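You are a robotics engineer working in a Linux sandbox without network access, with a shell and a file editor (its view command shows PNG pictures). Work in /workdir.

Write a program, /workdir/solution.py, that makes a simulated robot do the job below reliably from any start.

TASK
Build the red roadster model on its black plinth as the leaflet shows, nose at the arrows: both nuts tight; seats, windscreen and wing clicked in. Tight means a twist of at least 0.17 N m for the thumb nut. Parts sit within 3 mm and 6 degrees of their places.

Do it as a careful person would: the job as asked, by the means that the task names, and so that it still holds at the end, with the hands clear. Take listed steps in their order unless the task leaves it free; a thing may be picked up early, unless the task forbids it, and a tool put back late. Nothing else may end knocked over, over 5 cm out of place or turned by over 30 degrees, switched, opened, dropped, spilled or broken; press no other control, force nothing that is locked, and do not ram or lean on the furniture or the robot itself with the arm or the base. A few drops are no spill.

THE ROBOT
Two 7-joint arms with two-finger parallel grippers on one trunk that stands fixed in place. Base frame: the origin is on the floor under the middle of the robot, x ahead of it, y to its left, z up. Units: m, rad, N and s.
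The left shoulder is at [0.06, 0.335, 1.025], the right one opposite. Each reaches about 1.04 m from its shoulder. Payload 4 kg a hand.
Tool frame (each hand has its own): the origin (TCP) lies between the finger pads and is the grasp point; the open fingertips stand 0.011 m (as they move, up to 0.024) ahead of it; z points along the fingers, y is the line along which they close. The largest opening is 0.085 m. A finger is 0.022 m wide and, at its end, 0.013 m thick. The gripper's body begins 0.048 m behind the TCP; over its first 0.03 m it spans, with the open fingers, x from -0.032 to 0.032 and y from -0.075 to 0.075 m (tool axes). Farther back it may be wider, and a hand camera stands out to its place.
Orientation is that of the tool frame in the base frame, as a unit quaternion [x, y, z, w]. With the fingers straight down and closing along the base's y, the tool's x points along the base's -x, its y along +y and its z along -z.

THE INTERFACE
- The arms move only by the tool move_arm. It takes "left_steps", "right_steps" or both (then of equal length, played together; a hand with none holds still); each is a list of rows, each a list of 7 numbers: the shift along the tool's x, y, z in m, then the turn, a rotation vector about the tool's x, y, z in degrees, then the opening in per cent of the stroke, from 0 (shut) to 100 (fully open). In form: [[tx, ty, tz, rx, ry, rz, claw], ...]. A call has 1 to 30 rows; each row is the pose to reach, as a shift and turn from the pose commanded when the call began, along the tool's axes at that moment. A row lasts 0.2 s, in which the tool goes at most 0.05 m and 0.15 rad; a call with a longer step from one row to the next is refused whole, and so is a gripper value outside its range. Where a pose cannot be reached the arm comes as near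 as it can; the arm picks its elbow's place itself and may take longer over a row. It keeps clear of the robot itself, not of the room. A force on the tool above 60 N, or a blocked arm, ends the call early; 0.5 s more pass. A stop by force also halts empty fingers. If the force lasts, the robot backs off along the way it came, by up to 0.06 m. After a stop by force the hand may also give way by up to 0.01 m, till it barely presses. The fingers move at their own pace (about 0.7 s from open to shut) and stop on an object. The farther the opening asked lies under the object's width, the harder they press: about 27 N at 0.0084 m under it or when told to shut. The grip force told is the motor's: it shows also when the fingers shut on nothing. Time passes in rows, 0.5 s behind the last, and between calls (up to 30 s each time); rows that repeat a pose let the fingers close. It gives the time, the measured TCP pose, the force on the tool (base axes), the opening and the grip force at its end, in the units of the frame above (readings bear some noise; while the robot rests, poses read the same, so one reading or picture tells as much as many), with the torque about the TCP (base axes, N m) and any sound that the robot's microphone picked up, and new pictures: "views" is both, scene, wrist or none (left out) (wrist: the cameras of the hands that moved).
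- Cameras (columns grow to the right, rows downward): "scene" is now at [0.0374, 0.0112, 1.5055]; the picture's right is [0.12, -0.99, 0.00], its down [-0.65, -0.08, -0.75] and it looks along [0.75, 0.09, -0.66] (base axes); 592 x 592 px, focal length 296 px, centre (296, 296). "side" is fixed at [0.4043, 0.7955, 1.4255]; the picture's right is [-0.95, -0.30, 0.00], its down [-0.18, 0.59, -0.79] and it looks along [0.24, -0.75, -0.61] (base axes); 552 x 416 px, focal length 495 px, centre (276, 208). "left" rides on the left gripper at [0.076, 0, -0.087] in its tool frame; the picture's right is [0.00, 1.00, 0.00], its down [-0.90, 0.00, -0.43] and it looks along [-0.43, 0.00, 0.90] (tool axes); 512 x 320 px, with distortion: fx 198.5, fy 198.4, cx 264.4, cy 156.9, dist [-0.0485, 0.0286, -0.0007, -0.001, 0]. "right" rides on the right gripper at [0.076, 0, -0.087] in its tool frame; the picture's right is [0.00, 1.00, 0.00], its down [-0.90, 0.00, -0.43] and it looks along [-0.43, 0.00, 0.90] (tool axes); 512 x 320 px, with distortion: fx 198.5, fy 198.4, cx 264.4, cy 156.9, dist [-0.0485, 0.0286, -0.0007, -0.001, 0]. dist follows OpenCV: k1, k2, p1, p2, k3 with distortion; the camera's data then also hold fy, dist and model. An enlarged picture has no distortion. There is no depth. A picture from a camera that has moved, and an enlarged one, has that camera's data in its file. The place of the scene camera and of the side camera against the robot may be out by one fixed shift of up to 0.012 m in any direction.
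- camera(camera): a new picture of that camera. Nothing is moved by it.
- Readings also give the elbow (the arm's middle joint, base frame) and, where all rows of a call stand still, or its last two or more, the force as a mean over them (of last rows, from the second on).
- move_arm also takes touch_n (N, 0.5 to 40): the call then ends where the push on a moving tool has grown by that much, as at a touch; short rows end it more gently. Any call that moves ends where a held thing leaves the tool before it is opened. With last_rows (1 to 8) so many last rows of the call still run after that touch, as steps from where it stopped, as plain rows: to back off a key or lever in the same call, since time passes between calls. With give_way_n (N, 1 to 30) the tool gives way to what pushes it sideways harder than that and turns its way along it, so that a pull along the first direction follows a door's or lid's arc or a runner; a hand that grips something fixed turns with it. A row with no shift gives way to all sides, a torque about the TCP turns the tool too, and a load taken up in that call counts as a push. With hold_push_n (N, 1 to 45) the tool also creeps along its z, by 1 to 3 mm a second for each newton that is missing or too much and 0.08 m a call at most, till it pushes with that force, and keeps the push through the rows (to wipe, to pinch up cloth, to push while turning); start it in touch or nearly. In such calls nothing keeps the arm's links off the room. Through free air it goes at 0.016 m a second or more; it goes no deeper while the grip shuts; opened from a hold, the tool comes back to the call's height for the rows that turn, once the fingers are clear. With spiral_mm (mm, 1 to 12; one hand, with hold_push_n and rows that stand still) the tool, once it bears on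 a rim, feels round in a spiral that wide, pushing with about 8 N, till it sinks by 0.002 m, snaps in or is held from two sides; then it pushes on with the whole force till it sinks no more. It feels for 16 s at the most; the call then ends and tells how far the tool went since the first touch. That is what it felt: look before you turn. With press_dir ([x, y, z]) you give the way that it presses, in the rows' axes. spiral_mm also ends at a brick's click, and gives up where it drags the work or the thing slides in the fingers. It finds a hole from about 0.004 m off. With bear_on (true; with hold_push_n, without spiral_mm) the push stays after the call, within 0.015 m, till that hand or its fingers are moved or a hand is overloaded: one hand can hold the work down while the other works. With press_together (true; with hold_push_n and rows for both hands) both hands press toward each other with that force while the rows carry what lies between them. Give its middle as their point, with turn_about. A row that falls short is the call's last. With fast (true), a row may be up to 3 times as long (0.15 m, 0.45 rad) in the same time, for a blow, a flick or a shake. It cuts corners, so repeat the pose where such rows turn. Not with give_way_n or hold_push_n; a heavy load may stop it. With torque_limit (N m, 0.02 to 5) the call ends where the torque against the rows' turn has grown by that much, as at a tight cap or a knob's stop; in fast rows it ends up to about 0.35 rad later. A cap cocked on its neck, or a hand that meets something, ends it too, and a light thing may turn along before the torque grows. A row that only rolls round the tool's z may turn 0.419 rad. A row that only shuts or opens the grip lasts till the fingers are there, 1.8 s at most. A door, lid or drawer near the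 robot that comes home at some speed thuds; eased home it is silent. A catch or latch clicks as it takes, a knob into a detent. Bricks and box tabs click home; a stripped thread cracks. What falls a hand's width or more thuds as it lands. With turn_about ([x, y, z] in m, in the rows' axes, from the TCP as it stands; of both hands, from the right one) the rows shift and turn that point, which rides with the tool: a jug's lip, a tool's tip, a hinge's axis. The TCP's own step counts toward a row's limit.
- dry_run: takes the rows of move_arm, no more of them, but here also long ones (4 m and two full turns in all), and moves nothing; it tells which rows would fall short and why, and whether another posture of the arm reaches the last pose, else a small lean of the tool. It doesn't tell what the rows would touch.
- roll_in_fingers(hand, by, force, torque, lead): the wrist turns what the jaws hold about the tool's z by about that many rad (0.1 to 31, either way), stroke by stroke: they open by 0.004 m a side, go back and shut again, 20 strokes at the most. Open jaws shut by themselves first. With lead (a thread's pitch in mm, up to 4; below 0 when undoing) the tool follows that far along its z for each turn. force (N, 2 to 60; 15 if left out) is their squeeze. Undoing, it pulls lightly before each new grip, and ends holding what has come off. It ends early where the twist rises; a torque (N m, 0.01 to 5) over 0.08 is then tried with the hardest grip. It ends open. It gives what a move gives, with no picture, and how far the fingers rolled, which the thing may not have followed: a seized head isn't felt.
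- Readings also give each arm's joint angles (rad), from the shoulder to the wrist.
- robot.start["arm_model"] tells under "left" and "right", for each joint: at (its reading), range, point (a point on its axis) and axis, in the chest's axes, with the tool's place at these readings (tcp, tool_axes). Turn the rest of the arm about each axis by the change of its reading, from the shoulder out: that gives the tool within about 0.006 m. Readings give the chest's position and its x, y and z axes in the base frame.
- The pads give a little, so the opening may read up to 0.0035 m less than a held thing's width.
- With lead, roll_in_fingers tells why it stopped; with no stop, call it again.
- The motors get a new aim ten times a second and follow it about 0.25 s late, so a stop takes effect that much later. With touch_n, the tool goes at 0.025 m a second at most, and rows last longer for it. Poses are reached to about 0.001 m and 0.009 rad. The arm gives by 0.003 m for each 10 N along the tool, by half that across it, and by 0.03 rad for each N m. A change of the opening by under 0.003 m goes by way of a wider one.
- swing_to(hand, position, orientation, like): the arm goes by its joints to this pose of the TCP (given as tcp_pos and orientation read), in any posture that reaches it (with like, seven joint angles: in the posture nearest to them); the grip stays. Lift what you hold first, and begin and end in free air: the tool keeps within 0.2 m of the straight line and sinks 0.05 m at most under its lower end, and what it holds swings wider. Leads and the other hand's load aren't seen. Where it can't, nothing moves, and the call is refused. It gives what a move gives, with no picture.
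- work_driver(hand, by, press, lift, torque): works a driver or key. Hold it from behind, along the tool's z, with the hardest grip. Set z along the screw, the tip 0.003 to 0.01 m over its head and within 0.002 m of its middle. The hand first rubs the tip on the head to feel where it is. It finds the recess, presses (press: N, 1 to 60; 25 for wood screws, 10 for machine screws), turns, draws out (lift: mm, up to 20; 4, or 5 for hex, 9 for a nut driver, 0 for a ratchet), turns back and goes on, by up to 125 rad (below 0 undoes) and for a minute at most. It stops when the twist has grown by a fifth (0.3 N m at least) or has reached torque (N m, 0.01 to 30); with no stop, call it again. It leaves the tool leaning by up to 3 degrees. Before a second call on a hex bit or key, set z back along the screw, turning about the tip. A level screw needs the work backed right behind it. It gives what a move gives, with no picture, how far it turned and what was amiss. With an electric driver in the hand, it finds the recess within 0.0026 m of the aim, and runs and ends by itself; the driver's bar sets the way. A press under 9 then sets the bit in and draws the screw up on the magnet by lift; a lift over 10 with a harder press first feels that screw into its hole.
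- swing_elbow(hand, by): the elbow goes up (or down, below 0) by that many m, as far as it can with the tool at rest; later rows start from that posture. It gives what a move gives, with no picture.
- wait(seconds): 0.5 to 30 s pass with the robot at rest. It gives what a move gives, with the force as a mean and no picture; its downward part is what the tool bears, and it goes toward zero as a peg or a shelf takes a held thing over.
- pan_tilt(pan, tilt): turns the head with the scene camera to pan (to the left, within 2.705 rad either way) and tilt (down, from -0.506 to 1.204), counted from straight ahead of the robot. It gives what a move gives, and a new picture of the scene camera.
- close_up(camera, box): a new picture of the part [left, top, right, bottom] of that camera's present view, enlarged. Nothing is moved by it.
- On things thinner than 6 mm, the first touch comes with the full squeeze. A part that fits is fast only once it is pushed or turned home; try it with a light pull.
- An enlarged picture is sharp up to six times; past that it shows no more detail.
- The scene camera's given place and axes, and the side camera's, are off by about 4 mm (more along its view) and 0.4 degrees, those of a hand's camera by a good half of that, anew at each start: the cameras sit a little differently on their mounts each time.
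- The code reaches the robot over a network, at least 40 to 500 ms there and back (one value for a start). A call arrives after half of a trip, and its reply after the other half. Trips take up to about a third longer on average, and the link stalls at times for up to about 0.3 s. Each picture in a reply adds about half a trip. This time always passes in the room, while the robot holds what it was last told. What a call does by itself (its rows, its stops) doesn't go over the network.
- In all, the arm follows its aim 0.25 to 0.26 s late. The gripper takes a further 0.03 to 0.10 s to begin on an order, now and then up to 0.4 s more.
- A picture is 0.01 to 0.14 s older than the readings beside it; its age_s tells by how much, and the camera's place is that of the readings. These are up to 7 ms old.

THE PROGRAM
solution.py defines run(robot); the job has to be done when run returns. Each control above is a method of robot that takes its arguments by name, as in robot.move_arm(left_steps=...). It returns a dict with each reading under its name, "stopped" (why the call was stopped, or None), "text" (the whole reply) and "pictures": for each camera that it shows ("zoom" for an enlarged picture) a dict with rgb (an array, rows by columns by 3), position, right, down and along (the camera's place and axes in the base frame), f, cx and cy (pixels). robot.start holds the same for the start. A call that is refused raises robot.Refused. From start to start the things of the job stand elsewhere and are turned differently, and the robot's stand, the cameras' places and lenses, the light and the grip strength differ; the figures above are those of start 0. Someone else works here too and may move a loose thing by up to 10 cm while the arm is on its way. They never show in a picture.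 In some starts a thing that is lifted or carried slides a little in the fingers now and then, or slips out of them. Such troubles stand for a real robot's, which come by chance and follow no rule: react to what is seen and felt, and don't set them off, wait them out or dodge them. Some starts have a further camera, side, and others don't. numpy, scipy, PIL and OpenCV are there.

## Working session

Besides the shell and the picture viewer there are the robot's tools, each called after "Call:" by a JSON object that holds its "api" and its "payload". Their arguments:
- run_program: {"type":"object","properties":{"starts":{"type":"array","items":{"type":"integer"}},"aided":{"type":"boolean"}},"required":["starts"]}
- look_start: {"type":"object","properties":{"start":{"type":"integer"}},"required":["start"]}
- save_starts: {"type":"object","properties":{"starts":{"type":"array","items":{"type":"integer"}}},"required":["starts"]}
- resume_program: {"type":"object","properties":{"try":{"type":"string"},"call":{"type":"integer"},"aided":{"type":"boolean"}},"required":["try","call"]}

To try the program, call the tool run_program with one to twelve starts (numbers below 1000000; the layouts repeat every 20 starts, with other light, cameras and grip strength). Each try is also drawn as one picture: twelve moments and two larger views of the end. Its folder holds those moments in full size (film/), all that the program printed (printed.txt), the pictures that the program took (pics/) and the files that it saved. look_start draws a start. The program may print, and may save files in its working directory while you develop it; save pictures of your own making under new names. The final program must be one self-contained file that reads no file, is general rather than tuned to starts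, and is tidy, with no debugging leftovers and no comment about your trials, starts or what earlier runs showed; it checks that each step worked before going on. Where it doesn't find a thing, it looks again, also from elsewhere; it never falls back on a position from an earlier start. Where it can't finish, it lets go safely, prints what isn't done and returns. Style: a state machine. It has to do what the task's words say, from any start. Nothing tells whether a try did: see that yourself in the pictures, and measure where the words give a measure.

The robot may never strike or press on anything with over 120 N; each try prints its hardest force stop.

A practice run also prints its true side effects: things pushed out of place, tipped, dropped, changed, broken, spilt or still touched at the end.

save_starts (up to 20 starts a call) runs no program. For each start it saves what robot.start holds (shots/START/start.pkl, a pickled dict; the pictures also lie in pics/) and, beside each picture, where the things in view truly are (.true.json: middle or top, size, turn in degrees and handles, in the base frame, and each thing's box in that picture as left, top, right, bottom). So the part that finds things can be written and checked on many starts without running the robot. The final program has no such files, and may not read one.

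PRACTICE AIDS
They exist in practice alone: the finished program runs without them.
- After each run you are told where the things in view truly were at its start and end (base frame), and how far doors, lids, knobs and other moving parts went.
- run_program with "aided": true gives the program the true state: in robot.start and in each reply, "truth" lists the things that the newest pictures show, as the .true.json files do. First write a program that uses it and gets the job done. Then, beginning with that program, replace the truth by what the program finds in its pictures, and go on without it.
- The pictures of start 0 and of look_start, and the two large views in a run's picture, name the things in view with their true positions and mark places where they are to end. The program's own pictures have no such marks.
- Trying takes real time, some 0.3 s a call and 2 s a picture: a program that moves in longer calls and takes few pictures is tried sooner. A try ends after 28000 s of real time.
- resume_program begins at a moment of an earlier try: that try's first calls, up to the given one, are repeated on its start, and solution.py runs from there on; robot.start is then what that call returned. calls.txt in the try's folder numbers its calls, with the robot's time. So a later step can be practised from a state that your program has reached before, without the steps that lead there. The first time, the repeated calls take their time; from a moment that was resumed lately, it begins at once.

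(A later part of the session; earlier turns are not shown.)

```bash
cd /workdir; ls; wc -l src/* dev/*; ls runs | tail -20
```

```text
dev
pics
runs
shots
solution.py
src
start0
    281 src/a_geometry.py
    230 src/b_parts.tpl
    272 src/c_vision.py
    254 src/d_robot.py
    190 src/e_kit.py
    185 src/f_search.py
    242 src/g_work.py
    260 src/h_eyes.py
    288 src/i_job.py
      0 dev/__pycache__
     88 dev/asm1.py
    187 dev/b_parts_0.tpl
    115 dev/base.py
     13 dev/build.py
    265 dev/c_vision_old.py
      1 dev/cal0.npy
     53 dev/cal0.py
      1 dev/cal0_old.npy
     36 dev/exp1.py
     23 dev/exp2.py
    115 dev/exp3.py
     27 dev/fine.py
     11 dev/gfit.py
     23 dev/load.py
     81 dev/log.py
     15 dev/mont.py
     20 dev/off.py
     28 dev/ortho.py
    105 dev/pfit.py
     25 dev/short.py
      7 dev/sl.py
      5 dev/sub.py
      7 dev/tail.py
     53 dev/under.py
   3506 total
007_start1
007_start2
007_start3
008_start0
008_start1
008_start2
008_start3
009_start2
010_start2
011_start2
012_start2
012_start3
013_start2
013_start3
014_start2
014_start3
014_start4
014_start5
014_start6
014_start7wc: dev/__pycache__: Is a directory
```

```bash
cd /workdir; cat src/i_job.py
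```

```text
# ---------------------------------------------------------------------------------------------
# The job
# ---------------------------------------------------------------------------------------------

NUT_TORQUE = 0.25
MOST_SETBACKS = 8
SEATED_WITHIN = 2.4

State = enum.Enum("State", "SURVEY CHOOSE SEARCH APPROACH PICK BRING PASS_ON INSERT CLICK RELEASE "
                           "CHECK SCREW INSPECT RECOVER GIVE_UP DONE")


class Job:
    """The state machine. Each state is a method that checks its step and names the next state."""

    def __init__(self, robot):
        self.work = Workplace(robot)
        self.plan, self.eyes = Planner(self.work), Surveyor(self.work)
        self.part, self.grasp, self.setbacks = self.work.plinth, None, collections.Counter()

    def run(self):
        state = State.SURVEY
        while state is not State.DONE:
            try:
                state = getattr(self, state.name.lower())()
            except Setback as setback:
                print(f"{self.part.name}: {setback}")
                self.setbacks[self.part] += 1
                if self.setbacks[self.part] > MOST_SETBACKS + 3:
                    break
                tired = self.setbacks[self.part] > MOST_SETBACKS
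                state = State.GIVE_UP if tired else State.RECOVER
        undone = [part.name for part in self.work.parts if not part.fitted]
        print("Not done: " + ", ".join(undone) if undone else "The roadster is built.")

    def survey(self):
        """Finds the plinth, sets the cameras by it, and finds the parts."""
        for arm in self.work.arms:
            self.work.park(arm)
        self.eyes.find_plinth()
        self.eyes.calibrate_hands()
        for arm in self.work.arms:
            self.work.park(arm)
        self.eyes.calibrate_head()
        self.eyes.take_stock()
        return State.CHOOSE

    def choose(self):
        """Takes the next part of the leaflet, and plans how to get it to its seat."""
        undone = [part for part in self.work.parts if not part.fitted]
        if not undone:
            return State.INSPECT
        part = self.part = undone[0]
        if not part.known:
            return State.SEARCH
        if part.on_stud:
            return State.SCREW
        self.grasp = self.plan.direct_grasp(part) or self.plan.first_of_two(part)
        if self.grasp is None:
            part.forget()
            raise Setback("there is no room for the fingers")
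        return State.APPROACH

    def search(self):
        if any(self.eyes.look_for(self.part, place) for place in self.eyes.likely_places(self.part)):
            return State.CHOOSE
        raise Setback("it is nowhere to be seen")

    def approach(self):
        """Brings the open hand near the part, and measures it from there."""
        work, part, grasp, arm = self.work, self.part, self.grasp, self.grasp.arm
        work.park(work.other(arm))
        stand_off, before, views = work.stand_off(arm, part.pose @ grasp.entry), part.pose, []
        eye = (stand_off @ arm.camera.eye)[:3, 3]
        if part.kind.stand and self.eyes.step_aside(arm, part.centre, eye, work.things(part)):
            views.append(self.eyes.look(arm.camera, part, 25))
        work.travel(arm, stand_off)
        self.eyes.locate(part, views + [self.eyes.look(arm.camera, part, 25)])
        if apart(before, part.pose)[1] > 30 or not self.plan.can_pick(part, grasp, -0.3):
            raise Setback("it lies otherwise than planned")
        return State.PICK

    def pick(self):
        """Closes the fingers on the part, and lifts it or takes it from the other hand."""
        work, part, grasp, arm = self.work, self.part, self.grasp, self.grasp.arm
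        giver, goal, width = part.base, part.pose @ grasp.entry, grasp.grip.width
        arm.aim = grasp.opening
        arm.move(goal @ shift(z=(inverse(goal) @ arm.order)[2, 3]), rest=4)
        arm.move(goal, pace=5, touch_n=6)
        if apart(arm.pose, goal)[0] > 3:
            raise Setback("the fingers don't get to it")
        if carry(part.pose, part.shape.hull)[:, 2].max() < work.floor(part) + 8:
            arm.move(shift(z=-4) @ arm.order, pace=0.5, touch_n=3)
        arm.set_fingers(0)
        if not max(width - 3, width / 2) < arm.opening < width + 4:
            raise Setback("the fingers don't hold it")
        arm.load = width
        part.put(arm.pose @ grasp.hold, arm)
        work.link.sounds.clear()
        if giver:
            work.let_go(giver)
        else:
            self.lift()
        return State.BRING

    def bring(self):
        """Carries the part over its seat, and measures it against the car with both cameras."""
        work, part, arm = self.work, self.part, self.part.base
        if not self.can_seat():
            return State.PASS_ON
        work.park(work.other(arm))
        heights = np.arange(part.depth + 12, 120, 3)
        height = next((height for height in heights if all(
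            clearance(part.shape, part.target @ shift(*part.berth, height), *thing) >= 10
            for thing in work.things(part))), heights[-1])
        work.travel(arm, self.over_seat(*part.berth, height + 4))
        self.eyes.witness(work.other(arm), part)
        self.measure_in_hand()
        return State.INSERT if self.can_seat() else State.PASS_ON

    def pass_on(self):
        """Holds the part out to the other hand, which can grip it as its seat needs."""
        work, part, giver = self.work, self.part, self.part.base
        taker = work.other(giver)
        work.park(taker)
        relay = self.plan.relay(part, [self.held()])
        if relay is None:
            work.put_down(part)
            raise Setback("the other hand can't take it over")
        _, grasp, meeting = relay
        work.travel(giver, meeting @ inverse(part.offset))
        work.travel(taker, part.pose @ grasp.entry @ shift(z=-130))
        taker.move(work.stand_off(taker, part.pose @ grasp.entry), rest=2)
        views = [self.eyes.look(arm.camera, part, 25) for arm in work.arms]
        part.put(self.eyes.measure_held(part, views).pose, giver)
        if not self.plan.can_meet(part, self.held(), grasp, 0.3):
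            raise Setback("it is held otherwise than planned")
        self.grasp = grasp
        return State.PICK

    def insert(self):
        """Lowers the part into its seat by touch, and feels round if it lands on a rim."""
        part, arm = self.part, self.part.base
        arm.move(self.over_seat(*part.berth, part.height))
        arm.move(self.over_seat(*part.berth, part.depth + 3),
                 self.over_seat(0, 0, part.depth + 2.5), pace=4, touch_n=5)
        if not self.sink():
            arm.press(-UP, 12, rows=2, spiral_mm=3)
            self.sink()
        return State.CLICK if part.clicks else State.RELEASE

    def click(self):
        """Presses harder until the catch is heard to take, or holds against a light pull."""
        arm = self.part.base
        for force in (13, 18):
            if not self.clicked():
                arm.press(-UP, force)
        if not self.clicked() and not arm.move(shift(z=3) @ arm.pose, pace=0.5, touch_n=2.5):
            raise Setback("it doesn't click in")
        return State.RELEASE

    def release(self):
        """Makes sure that the part is in its seat, and lets go of it."""
        part, arm = self.part, self.part.base
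        self.measure_in_hand()
        if part.off_seat(part.thread) > SEATED_WITHIN:
            raise Setback("it hasn't gone into its seat")
        part.put(part.pose)
        self.work.let_go(arm)
        return State.CHECK

    def check(self):
        """Looks whether the part has stayed in its seat."""
        part = self.part
        views = [self.eyes.look(arm.camera, part, 20) for arm in self.work.arms]
        fit = self.eyes.measure_seated(part, views, part.pose)
        if fit.worth < LOOKS_RIGHT - 0.05:
            part.forget()
            raise Setback("it isn't seen in its seat")
        self.eyes.measure_car(part, views, fit)
        if part.on_stud and not part.tight:
            return State.SCREW
        if part.off_seat() > SEATED_WITHIN:
            part.tight = False
            raise Setback("it isn't in its seat")
        part.put(part.pose, part.host)
        return State.CHOOSE

    def screw(self):
        """Runs a nut down its stud until the wrist feels the torque."""
        work, part, arm = self.work, self.part, self.grasp.arm
        grip, rolled = part.kind.grips[0], 0.0
        goal = part.target @ shift(z=part.height) @ grip.tool(0, 0, -1.0)
        goal = tool_pose(goal[:3, 3], attitude(goal)[0], attitude(arm.order)[1])
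        arm.aim = grip.width + grip.play
        work.travel(arm, goal @ shift(z=-30))
        if arm.move(goal, pace=5, touch_n=6):
            raise Setback("the fingers don't get round it")
        while not part.tight and rolled < 2 * np.pi * (part.thread + 2.5):
            reply = work.link.call("roll_in_fingers", hand=arm.name, by=25, force=15,
                                   torque=NUT_TORQUE, lead=1.0)
            arm.recount()
            rolled += max(reply["fingers rolled"], 3)
            part.tight = "rose to the torque" in reply["text"]
        part.put(part.target @ shift(z=max(part.height + arm.pose[2, 3] - goal[2, 3], 0)))
        work.let_go(arm)
        if not part.tight:
            raise Setback("it doesn't get tight")
        return State.CHECK

    def inspect(self):
        for arm in self.work.arms:
            self.work.park(arm)
        return State.DONE

    def recover(self):
        """Gets the hands clear, and goes on from what is still held or known."""
        work, part = self.work, self.part
        if part is work.plinth:
            return State.SURVEY
        for arm in work.arms:
            if arm.aim < FULLY_OPEN and not (part.base is arm and arm.holding):
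                if part.base in (arm, None):
                    part.forget()
                work.let_go(arm)
        if part.base in work.arms:
            self.lift()
            if self.setbacks[part] % 3:
                return State.BRING
            work.put_down(part)
        return State.CHOOSE

    def give_up(self):
        if self.part.base in self.work.arms and self.part.base.holding:
            self.lift()
            self.work.put_down(self.part)
        for arm in self.work.arms:
            if arm.aim < FULLY_OPEN:
                self.work.let_go(arm)
            self.work.park(arm)
        return State.DONE

    def held(self):
        """The grasp as it is now."""
        arm = self.part.base
        return Grasp(arm, replace(self.grasp.grip, width=arm.opening), self.part.offset)

    def can_seat(self):
        return self.plan.can_seat(self.part, self.held(), margin=-1.5)

    def over_seat(self, x, y, z):
        """The tool's pose that takes the held part to some place over its seat."""
        return self.part.target @ shift(x, y, z) @ inverse(self.part.offset)

    def measure_in_hand(self):
        part = self.part
        views = [self.eyes.look(arm.camera, part, 20, part.target) for arm in self.work.arms]
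        self.eyes.measure_car(part, views, self.eyes.measure_held(part, views))

    def lift(self):
        """Draws the held part gently off whatever it rests on."""
        part, arm = self.part, self.part.base
        way = part.pose[:3, 2] if part.pose[2, 2] > 0.98 else UP
        seated = np.linalg.norm((part.pose - part.target)[:2, 3]) < 8
        rise = max(25, seated * (part.depth + 5 - part.height))
        if arm.move(shift(*rise * way) @ arm.order, pace=4, touch_n=20):
            raise Setback("it is caught on something")

    def sink(self):
        """Lowers the held part as long as it gives way, and tells whether it has got home."""
        part, arm, before = self.part, self.part.base, np.inf
        while part.thread + 0.7 < part.height < before - 0.5:
            before = part.height
            arm.move(self.over_seat(0, 0, -2.5), pace=1.0 if part.depth < 20 else 1.5, touch_n=5)
        if not part.thread:
            arm.press(-UP, 8)
        return part.height < part.thread + 1.5

    def clicked(self):
        """Whether a catch was heard to take, and not to come loose again."""
        catches = [sound for sound in self.work.link.sounds if sound in ("snap", "click", "pop")]
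        return bool(catches) and catches[-1] != "pop"


def run(robot):
    Job(robot).run()
```

```bash
cd /workdir; cat src/d_robot.py src/e_kit.py
```

```text
# ---------------------------------------------------------------------------------------------
# The robot
# ---------------------------------------------------------------------------------------------

FULLY_OPEN = 85.0
WRIST_TO_TCP, UPPER_ARM, FOREARM = 309.5, 421.0, 314.0
LONGEST_REACH, WIDEST_TWIST, SHARPEST_BEND = 727.0, 140.0, 108.0
HANGING = turn(x=180)


class Setback(Exception):
    """A step has not worked out."""


class Link:
    """The robot's controls, with the latest readings and the sounds heard."""

    def __init__(self, robot):
        self.robot, self.readings, self.sounds = robot, dict(robot.start), []

    def call(self, control, **arguments):
        try:
            reply = getattr(self.robot, control)(**arguments)
        except self.robot.Refused as refusal:
            raise Setback(f"{control} was refused: {refusal}") from refusal
        self.readings.update(reply)
        self.sounds += (reply.get("heard") or "").replace(",", " ").split()
        return reply


class Camera:
    """A camera that rides on something; `mount` is how far its given pose is off."""

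    def __init__(self, link, name, carrier, doubt):
        picture = link.readings["pictures"][name]
        self.link, self.name, self.carrier = link, name, carrier
        self.eye, self.mount = inverse(carrier.pose) @ camera_pose(picture), Slack(*np.repeat(doubt, 3))
        self.f, self.centre = picture["f"], np.array([picture["cx"], picture["cy"]])
        self.bulge = picture.get("dist", (0, 0))[:2]
        self.size = np.array(picture["rgb"].shape[1::-1])

    @property
    def pose(self):
        return self.carrier.pose @ self.eye @ step(self.mount.x)

    def look(self, points, detail):
        """A view of some points with at least `detail` pixels to the mm, if the lens allows."""
        local = carry(inverse(self.pose), points)
        depth = np.maximum(local[:, 2:], 30.0)
        rays = local[:, :2] / depth
        off = np.minimum((rays ** 2).sum(1, keepdims=True), 2.0)
        uv = rays * (1 + self.bulge[0] * off + self.bulge[1] * off ** 2) * self.f + self.centre
        low, high = uv.min(0).clip(0, self.size - 20), uv.max(0).clip(20, self.size)
        extent = np.maximum(high - low, 1) / self.size
        counts = np.ceil(extent * np.clip(detail * np.median(depth) / self.f, 1, 5.5) - 0.02)
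        counts = np.maximum(counts, 1).astype(int)
        span = self.size * np.clip(np.max(extent / (0.94 * counts + 0.06)), 1 / 6, 1)
        tiles = []
        for place in itertools.product(*map(range, counts)):
            middle = (low + high) / 2 + 0.94 * span * (place - (counts - 1) / 2)
            corner = (middle - span / 2).clip(0, self.size - span)
            window = [int(round(edge)) for edge in (*corner, *(corner + span))]
            reply = self.link.call("close_up", camera=self.name, box=window)
            tiles.append(reply["pictures"]["zoom"])
        return View(stitch(tiles), self.mount)


class Head:
    """The head with the scene camera."""

    def __init__(self, link):
        self.link, self.pose = link, camera_pose(link.readings["pictures"]["scene"])
        self.camera = Camera(link, "scene", self, (6.0, 0.4))

    def turn_to(self, pan, tilt):
        """Turns the head, and gives its whole view."""
        reply = self.link.call("pan_tilt", pan=float(np.radians(pan)), tilt=float(np.radians(tilt)))
        self.pose = camera_pose(reply["pictures"]["scene"])
        return View(reply["pictures"]["scene"], self.camera.mount)


def bend(a, b):
    """The shortest turn from one direction to another, as a rotation vector."""
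    axis = np.cross(a, b)
    return unit(axis) * np.degrees(np.arctan2(np.linalg.norm(axis), np.dot(a, b)))


def attitude(pose):
    """A tool's lean from hanging straight down, as a rotation vector, and the heading of its x."""
    lean = bend(-UP, pose[:3, 2])
    return lean, heading(turn(*-lean)[:3, :3] @ pose[:3, 0])


def tool_pose(position, lean, yaw):
    return shift(*position) @ turn(*lean) @ turn(z=yaw) @ HANGING


def wrapped(angle):
    return (angle + 180) % 360 - 180


class Arm:
    """An arm with its gripper and camera.

    Rows count from the pose last commanded, which the tool meets only to within the steps of
    its motors. So that pose is kept in `order`, and drawn towards the readings as they come.
    `aim` is the opening asked of the fingers, and `load` the width of what they should hold.
    """

    def __init__(self, link, name):
        self.link, self.name, self.side = link, name, 1 if name == "left" else -1
        model, chest = link.readings["arm_model"][name], link.readings["chest position"]
        self.shoulder = 1000 * (np.array(chest) + model["point"][1])
        self.wrist_way = -np.sign(np.dot(model["axis"][6], model["tool_axes"][2]))
        self.camera = Camera(link, name, self, (2.5, 0.3))
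        self.order, self.trust, self.aim, self.load = self.pose, 1.0, FULLY_OPEN, 0.0

    def reading(self, what):
        return self.link.readings[f"{self.name}_{what}"]

    @property
    def pose(self):
        return frame(Rotation.from_quat(self.reading("orientation")).as_matrix(),
                     1000 * np.array(self.reading("tcp_pos")))

    @property
    def opening(self):
        return 1000 * self.reading("opening")

    @property
    def force(self):
        return np.array(self.reading("contact_force"))

    @property
    def holding(self):
        return self.opening > 0.45 * self.load > 0

    def hand(self):
        """The hand as it stands now, as shapes with their poses."""
        return [(fingers_shape(round(self.opening)), self.pose), (palm_shape(), self.pose)]

    def span(self, pose):
        """The line from the shoulder to the wrist."""
        return carry(pose, (0, 0, -WRIST_TO_TCP)) - self.shoulder

    def twist(self, pose):
        """How far the wrist is turned from having its camera face away from the shoulder."""
        return wrapped(attitude(pose)[1] - heading(self.span(pose)))

    def reaches(self, pose):
        span = self.span(pose)
        length = np.linalg.norm(span)
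        if not 300 < length < LONGEST_REACH or abs(self.twist(pose)) > WIDEST_TWIST:
            return False
        along = (length ** 2 + FOREARM ** 2 - UPPER_ARM ** 2) / (2 * length)
        upward = unit(UP - span * span[2] / length ** 2)
        forearm = unit(span / length * along - upward * np.sqrt(FOREARM ** 2 - along ** 2))
        return forearm @ pose[:3, 2] > np.cos(np.radians(SHARPEST_BEND))

    def strain(self, pose):
        """How awkward a pose is for the arm; about 1 near each of its limits."""
        return (self.twist(pose) / WIDEST_TWIST) ** 4 + np.exp(
            (np.linalg.norm(self.span(pose)) - LONGEST_REACH) / 20)

    def within_reach(self, pose):
        """The pose itself, or one drawn level towards the shoulder if it lies too far."""
        span = self.span(pose)
        excess = np.linalg.norm(span[:2]) - np.sqrt((LONGEST_REACH + 3) ** 2 - span[2] ** 2)
        return shift(*(-max(excess, 0) * unit(span[:2]))) @ pose

    def vantage(self, point, bearing, tilt, distance, yaw, aside=0.0):
        """The pose in which the camera sees a point from some bearing and tilt off the vertical.

        `aside` sets the point off the middle of the picture, so that the hand need lean less.
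        """
        sight = -(turn(z=bearing) @ turn(y=tilt))[:3, 2]
        hanging = turn(z=yaw) @ HANGING
        lean = bend(hanging[:3, :3] @ (-0.25, aside, 1), sight)
        return tool_pose(point - distance * sight, lean, yaw) @ shift(*-self.camera.eye[:3, 3])

    def path(self, goals, pace):
        """Poses a row apart through some goals, never turning the wrist past its stop."""
        here, poses = self.order, []
        joint = self.wrist_way * np.degrees(self.reading("joint angles")[6])
        twist = joint + wrapped(self.twist(here) - joint)
        for goal in goals:
            (lean, yaw), (to_lean, to_yaw) = attitude(here), attitude(goal)
            swing = wrapped(to_yaw - yaw)
            sweep = wrapped(heading(self.span(goal)) - heading(self.span(here)))
            if abs(swing) > 30:
                unwound = self.twist(goal) - twist + sweep
                swing = unwound + wrapped(swing - unwound)
            way = goal[:3, 3] - here[:3, 3]
            angle = np.linalg.norm(to_lean - lean) + abs(swing)
            rows = max(np.linalg.norm(way) / pace, angle / min(pace, 8))
            paces = np.ones(int(np.ceil(rows)) + 1 if rows > 1 else 1)
            paces[[0, -1]] = 0.5
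            poses += [tool_pose(here[:3, 3] + share * way, lean + share * (to_lean - lean),
                                yaw + share * swing) for share in np.cumsum(paces) / paces.sum()]
            here, twist = goal, twist + swing - sweep
        return [self.within_reach(pose) for pose in poses]

    def play(self, poses, **options):
        """Runs through poses, one to a row, and tells whether a touch ended that early."""
        for first in range(0, len(poses), 30):
            chunk, start = poses[first:first + 30], self.order
            steps = [as_step(inverse(start) @ pose) for pose in chunk]
            rows = [[*map(float, six[:3] / 1000), *map(float, six[3:]), 100 * self.aim / FULLY_OPEN]
                    for six in steps]
            reply = self.link.call("move_arm", **{f"{self.name}_steps": rows}, **options)
            self.order, stopped = chunk[-1], reply["stopped"]
            if stopped or "hold_push_n" in options:
                self.recount()
            if self.load and not self.holding:
                raise Setback("it has left the fingers")
            if stopped and not options:
                raise Setback(stopped)
            if stopped or "hold_push_n" in options:
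                return True
        self.follow(sum(apart(start, self.order)))
        return False

    def follow(self, moved):
        """Draws the order towards the reading, the more so the less it can be trusted."""
        miss = as_step(inverse(self.order) @ self.pose)
        if np.linalg.norm(self.force) > 2.5:
            return
        if np.linalg.norm(miss) > 3:
            self.recount()
        elif moved > 2:
            self.trust = 1 + 1 / (1 / self.trust + (moved / 300) ** 2 + 0.02)
            self.order = self.order @ step(miss / self.trust)

    def recount(self):
        """Takes the order anew from the readings, where the robot has changed it by itself."""
        force, along = self.force, self.pose[:3, 2]
        given = 0.15 * (force + (force @ along) * along) * (np.linalg.norm(force) > 2)
        self.order, self.trust = shift(*-given) @ self.pose, 1.0

    def move(self, *goals, pace=40.0, rest=1, **options):
        poses = self.path(goals, pace)
        return self.play(poses + poses[-1:] * rest, **options)

    def set_fingers(self, opening):
        self.aim = float(np.clip(opening, 0, FULLY_OPEN))
        self.play([self.order])

    def press(self, way, force, rows=8, **options):
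        """Pushes along a direction of the base frame with some force, and eases off."""
        way = [float(share) for share in way @ self.order[:3, :3]]
        self.play([self.order] * rows, hold_push_n=force, press_dir=way, **options)
        self.move(self.pose)


# ---------------------------------------------------------------------------------------------
# The parts, how they are held and where they belong
# ---------------------------------------------------------------------------------------------

X, Y, Z = (1, 0, 0), (0, 1, 0), (0, 0, 1)


@dataclass
class Grip:
    """A place for the fingers' ends on a part: the way they close, and its width there.

    The fingers come open by `play`. They may come at a cant, which the part then follows.
    """
    at: tuple
    closing: tuple
    width: float
    cants: tuple = (0,)
    play: float = 10.0

    def tool(self, roll, flip, deeper=0.0):
        """The tool's pose on the part; it comes from above, or rolled about the closing line."""
        approach = unit(np.cross(self.closing, np.cross(self.closing, X if self.closing == Z else Z)))
        square = frame(np.c_[np.cross(self.closing, approach), self.closing, approach], self.at)
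        return square @ turn(y=roll) @ turn(z=flip) @ shift(z=deeper - fingertip(self.width))


@dataclass(eq=False)
class Kind:
    """A sort of part.

    grips serve to fit it; spares serve only to pick it up when it has fallen over. rest is its
    pose over the spot where it is laid out, and so many turns about its z look alike.
    """
    name: str
    shape: Shape
    grips: list = field(default_factory=list)
    spares: list = field(default_factory=list)
    rest: np.ndarray = field(default_factory=shift)
    turns: int = 1
    rolls: bool = False
    stand: Shape = None

    @property
    def likenesses(self):
        return [turn(z=360 * k / self.turns) for k in range(self.turns)]

    def laid_out(self):
        """The shape that stands on the spot where it is laid out."""
        solids = [Solid(carry(self.rest, each.points), each.colour, each.radius) for each in self.shape.solids]
        marks = [Mark(carry(self.rest, each.points), each.normal) for each in self.shape.marks]
        return Shape(solids + (self.stand.solids if self.stand else []), marks)

    def righted(self, pose):
        """Of the poses that look alike when a thing can roll, the most upright one."""
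        return pose @ turn(y=self.rolls * heading(pose[2, [2, 0]]))


@dataclass(eq=False)
class Part:
    """A part with its seat on its host, into which it sinks by `depth`.

    It comes down over its berth, which lies beside the seat where it would rub on its way. It
    rides with its base, which is the arm that holds it, or its host once it is fitted.
    """
    name: str
    kind: Kind
    host: "Part" = None
    seat: np.ndarray = None
    depth: float = 0.0
    clicks: bool = False
    thread: float = 0.0
    berth: tuple = (0, 0)
    base: object = None
    offset: np.ndarray = None
    last_seen: np.ndarray = None
    tight: bool = False

    @property
    def shape(self):
        return self.kind.shape

    @property
    def known(self):
        return self.offset is not None

    @property
    def pose(self):
        return self.offset if self.base is None else self.base.pose @ self.offset

    @property
    def centre(self):
        return carry(self.pose, self.shape.centre)

    @property
    def fitted(self):
        return self.host is None or self.base is self.host

    @property
    def target(self):
        return self.host.pose @ self.seat

    @property
    def height(self):
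        """How far it is above its seat."""
        return (inverse(self.target) @ self.pose)[2, 3]

    @property
    def on_stud(self):
        return self.thread and self.height < self.thread + 1.5 and self.off_seat(self.height) < 2.5

    def off_seat(self, height=0.0):
        """How far its outermost point is from where it would be at some height over the seat."""
        pose, goal = self.pose, self.target @ shift(z=height)
        points = [(0, 0, 0), (0, 0, 20)] if self.thread else self.shape.hull
        points = points * np.array(Y) if self.kind.rolls else points
        return np.linalg.norm(carry(pose, points) - carry(goal, points), axis=1).max()

    def put(self, pose, base=None):
        self.base, self.offset = base, pose if base is None else inverse(base.pose) @ pose

    def forget(self):
        if self.known:
            self.last_seen, self.base, self.offset = self.centre, None, None


def flank_kind(name, side):
    cants = (0, 4, 7, 9, 11, 13, 15, 18)
    return Kind(name, flank_shape(side), [Grip((x, side * 51.5, 17), Y, 11.8, cants) for x in (-4, 0, -8)],
                [Grip((x, side * 47, top / 2), Z, top) for x, top in ((48, 44), (-52, 46), (25, 42))]
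                + [Grip((x, side * 43.5, 22), Y, 32) for x in (48, -52)])


def roadster():
    """The plinth, and the parts in the order of the leaflet."""
    plinth = Part("plinth", Kind("plinth", plinth_shape(), rest=shift(z=11.6)))
    pan = Kind("floor pan", pan_shape(), [Grip((x, 0, 7), Y, 44) for x in (49, -55)],
               [Grip((x, 0, 8), Y, 55.5) for x in (128, -120)])
    wheels = Kind("wheel set", wheels_shape(), [Grip((0, 54.4, 5), Y, 15)],
                  [Grip((0, y, 0), X, width) for y, width in ((0, 12), (54.4, 44))],
                  shift(z=21.9), turns=2, rolls=True)
    dashboard = Kind("dashboard", dashboard_shape(), [Grip((0, y, 28), X, 14) for y in (-3, -25)],
                     [Grip((0, y, 21.4), Z, 43) for y in (0, -30, 30)] + [Grip((0, -20, 12), X, 14)])
    console = Kind("centre console", console_shape(), [Grip((x, 0, 8), Y, 12) for x in (-3, -14, 12)],
                   [Grip((x, 0, top / 2), Z, top) for x, top in ((20, 20.7), (-16, 17))]
                   + [Grip((0, 0, 7), X, 49.7), Grip((16, 0, 8), Y, 12)])
    seat = Kind("seat", seat_shape(), [Grip((-10, 0, z), Y, 28.8) for z in (25, 31)],
                [Grip((9, 0, 5.3), Z, 10.6), Grip((1.2, 0, 5), X, 35), Grip((6, 0, 5), Y, 28.8),
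                 Grip((-11.7, 0, 26), X, 11)])
    bonnet = Kind("bonnet", bonnet_shape(), [Grip((x, 0, 4), Y, 56) for x in (-10, -35, 15)]
                  + [Grip((-26, 0, 25.5), way, 25.8) for way in (Y, X)],
                  [Grip((x, 0, top / 2), Z, top) for x, top in ((3, 24), (-50, 22))])
    deck = Kind("rear deck", deck_shape(), [Grip((x, 0, 5), Y, 56) for x in (8, 32, -20)],
                [Grip((x, 0, top / 2), Z, top) for x, top in ((-2, 28), (-25, 27))])
    nut = Kind("thumb nut", nut_shape(), [Grip((0, 0, 2), Y, 24.5)], [Grip((8, 0, 5.2), Z, 10.3)], turns=12)
    windscreen = Kind("windscreen", windscreen_shape(),
                      [Grip((2.5 - 0.75 * z, y, z), (0.8, 0, 0.6), 2, (3, 5, 7, 10), 5.5)
                       for y, z in ((0, 13), (0, 17), (8, 15), (-8, 15))],
                      [Grip((-7.5, y, 13.2), (-0.6, 0, 0.8), 34.5) for y in (32, -32)]
                      + [Grip((-7.3, y, 13), (0.8, 0, 0.6), 2) for y in (32, -32)],
                      shift(z=10.2) @ turn(y=-2.5), stand=windscreen_stand_shape())
    wing = Kind("wing", wing_shape(), [Grip((0, 0, z), X, 21.7) for z in (-11, -8)],
                [Grip((0, 34, -2), X, 21.7), Grip((0, 32, -2), Z, 4), Grip((0, 0, -20), Y, 5)],
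                shift(z=29.9), turns=2, stand=wing_stand_shape())
    hoop = Kind("roll hoop", hoop_shape(), [Grip((0, y, z), X, 4.8) for y, z in ((23.5, -14), (17, -5.5))],
                [Grip((0, 20, -24), Y, 4.8), Grip((0, 0, -22), Y, 44.8)],
                shift(z=36.4), turns=2, stand=hoop_stand_shape())
    pan = Part("floor pan", pan, plinth, shift(0.35, 0, 6.1), 65)
    dashboard = Part("dashboard", dashboard, pan, shift(26.6, 0, 4), 8.4)
    deck = Part("rear deck", deck, pan, shift(-94, 0, 24.95), 40.2)
    return plinth, [
        pan,
        Part("front wheel set", wheels, pan, shift(91.4, 0, 15.95), 12),
        Part("rear wheel set", wheels, pan, shift(-88.1, 0, 15.95), 12),
        dashboard,
        Part("centre console", console, pan, shift(-7.65, 0, 4), 7),
        Part("left seat", seat, pan, shift(-20, 24, 4), 6, clicks=True),
        Part("right seat", seat, pan, shift(-20, -24, 4), 6, clicks=True),
        Part("bonnet", bonnet, pan, shift(92.5, 0, 24.95), 40.2),
        deck,
        Part("front nut", nut, plinth, shift(66.9, 0, 60.8), 10.4, thread=6.4),
        Part("rear nut", nut, plinth, shift(-66.9, 0, 60.8), 10.4, thread=6.4),
        *(Part(name, flank_kind(name, side), pan, shift(0.85, side * 1.0, 4), 9.3, berth=(1.2, side * 2.5))
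          for name, side in (("left flank", 1), ("right flank", -1))),
        Part("windscreen", windscreen, dashboard, shift(0, 0, 42.9), 10, clicks=True),
        Part("wing", wing, deck, shift(-33.3, 0, 44), 12, clicks=True),
        Part("roll hoop", hoop, deck, shift(46.5, 0, 48), 12),
    ]
```

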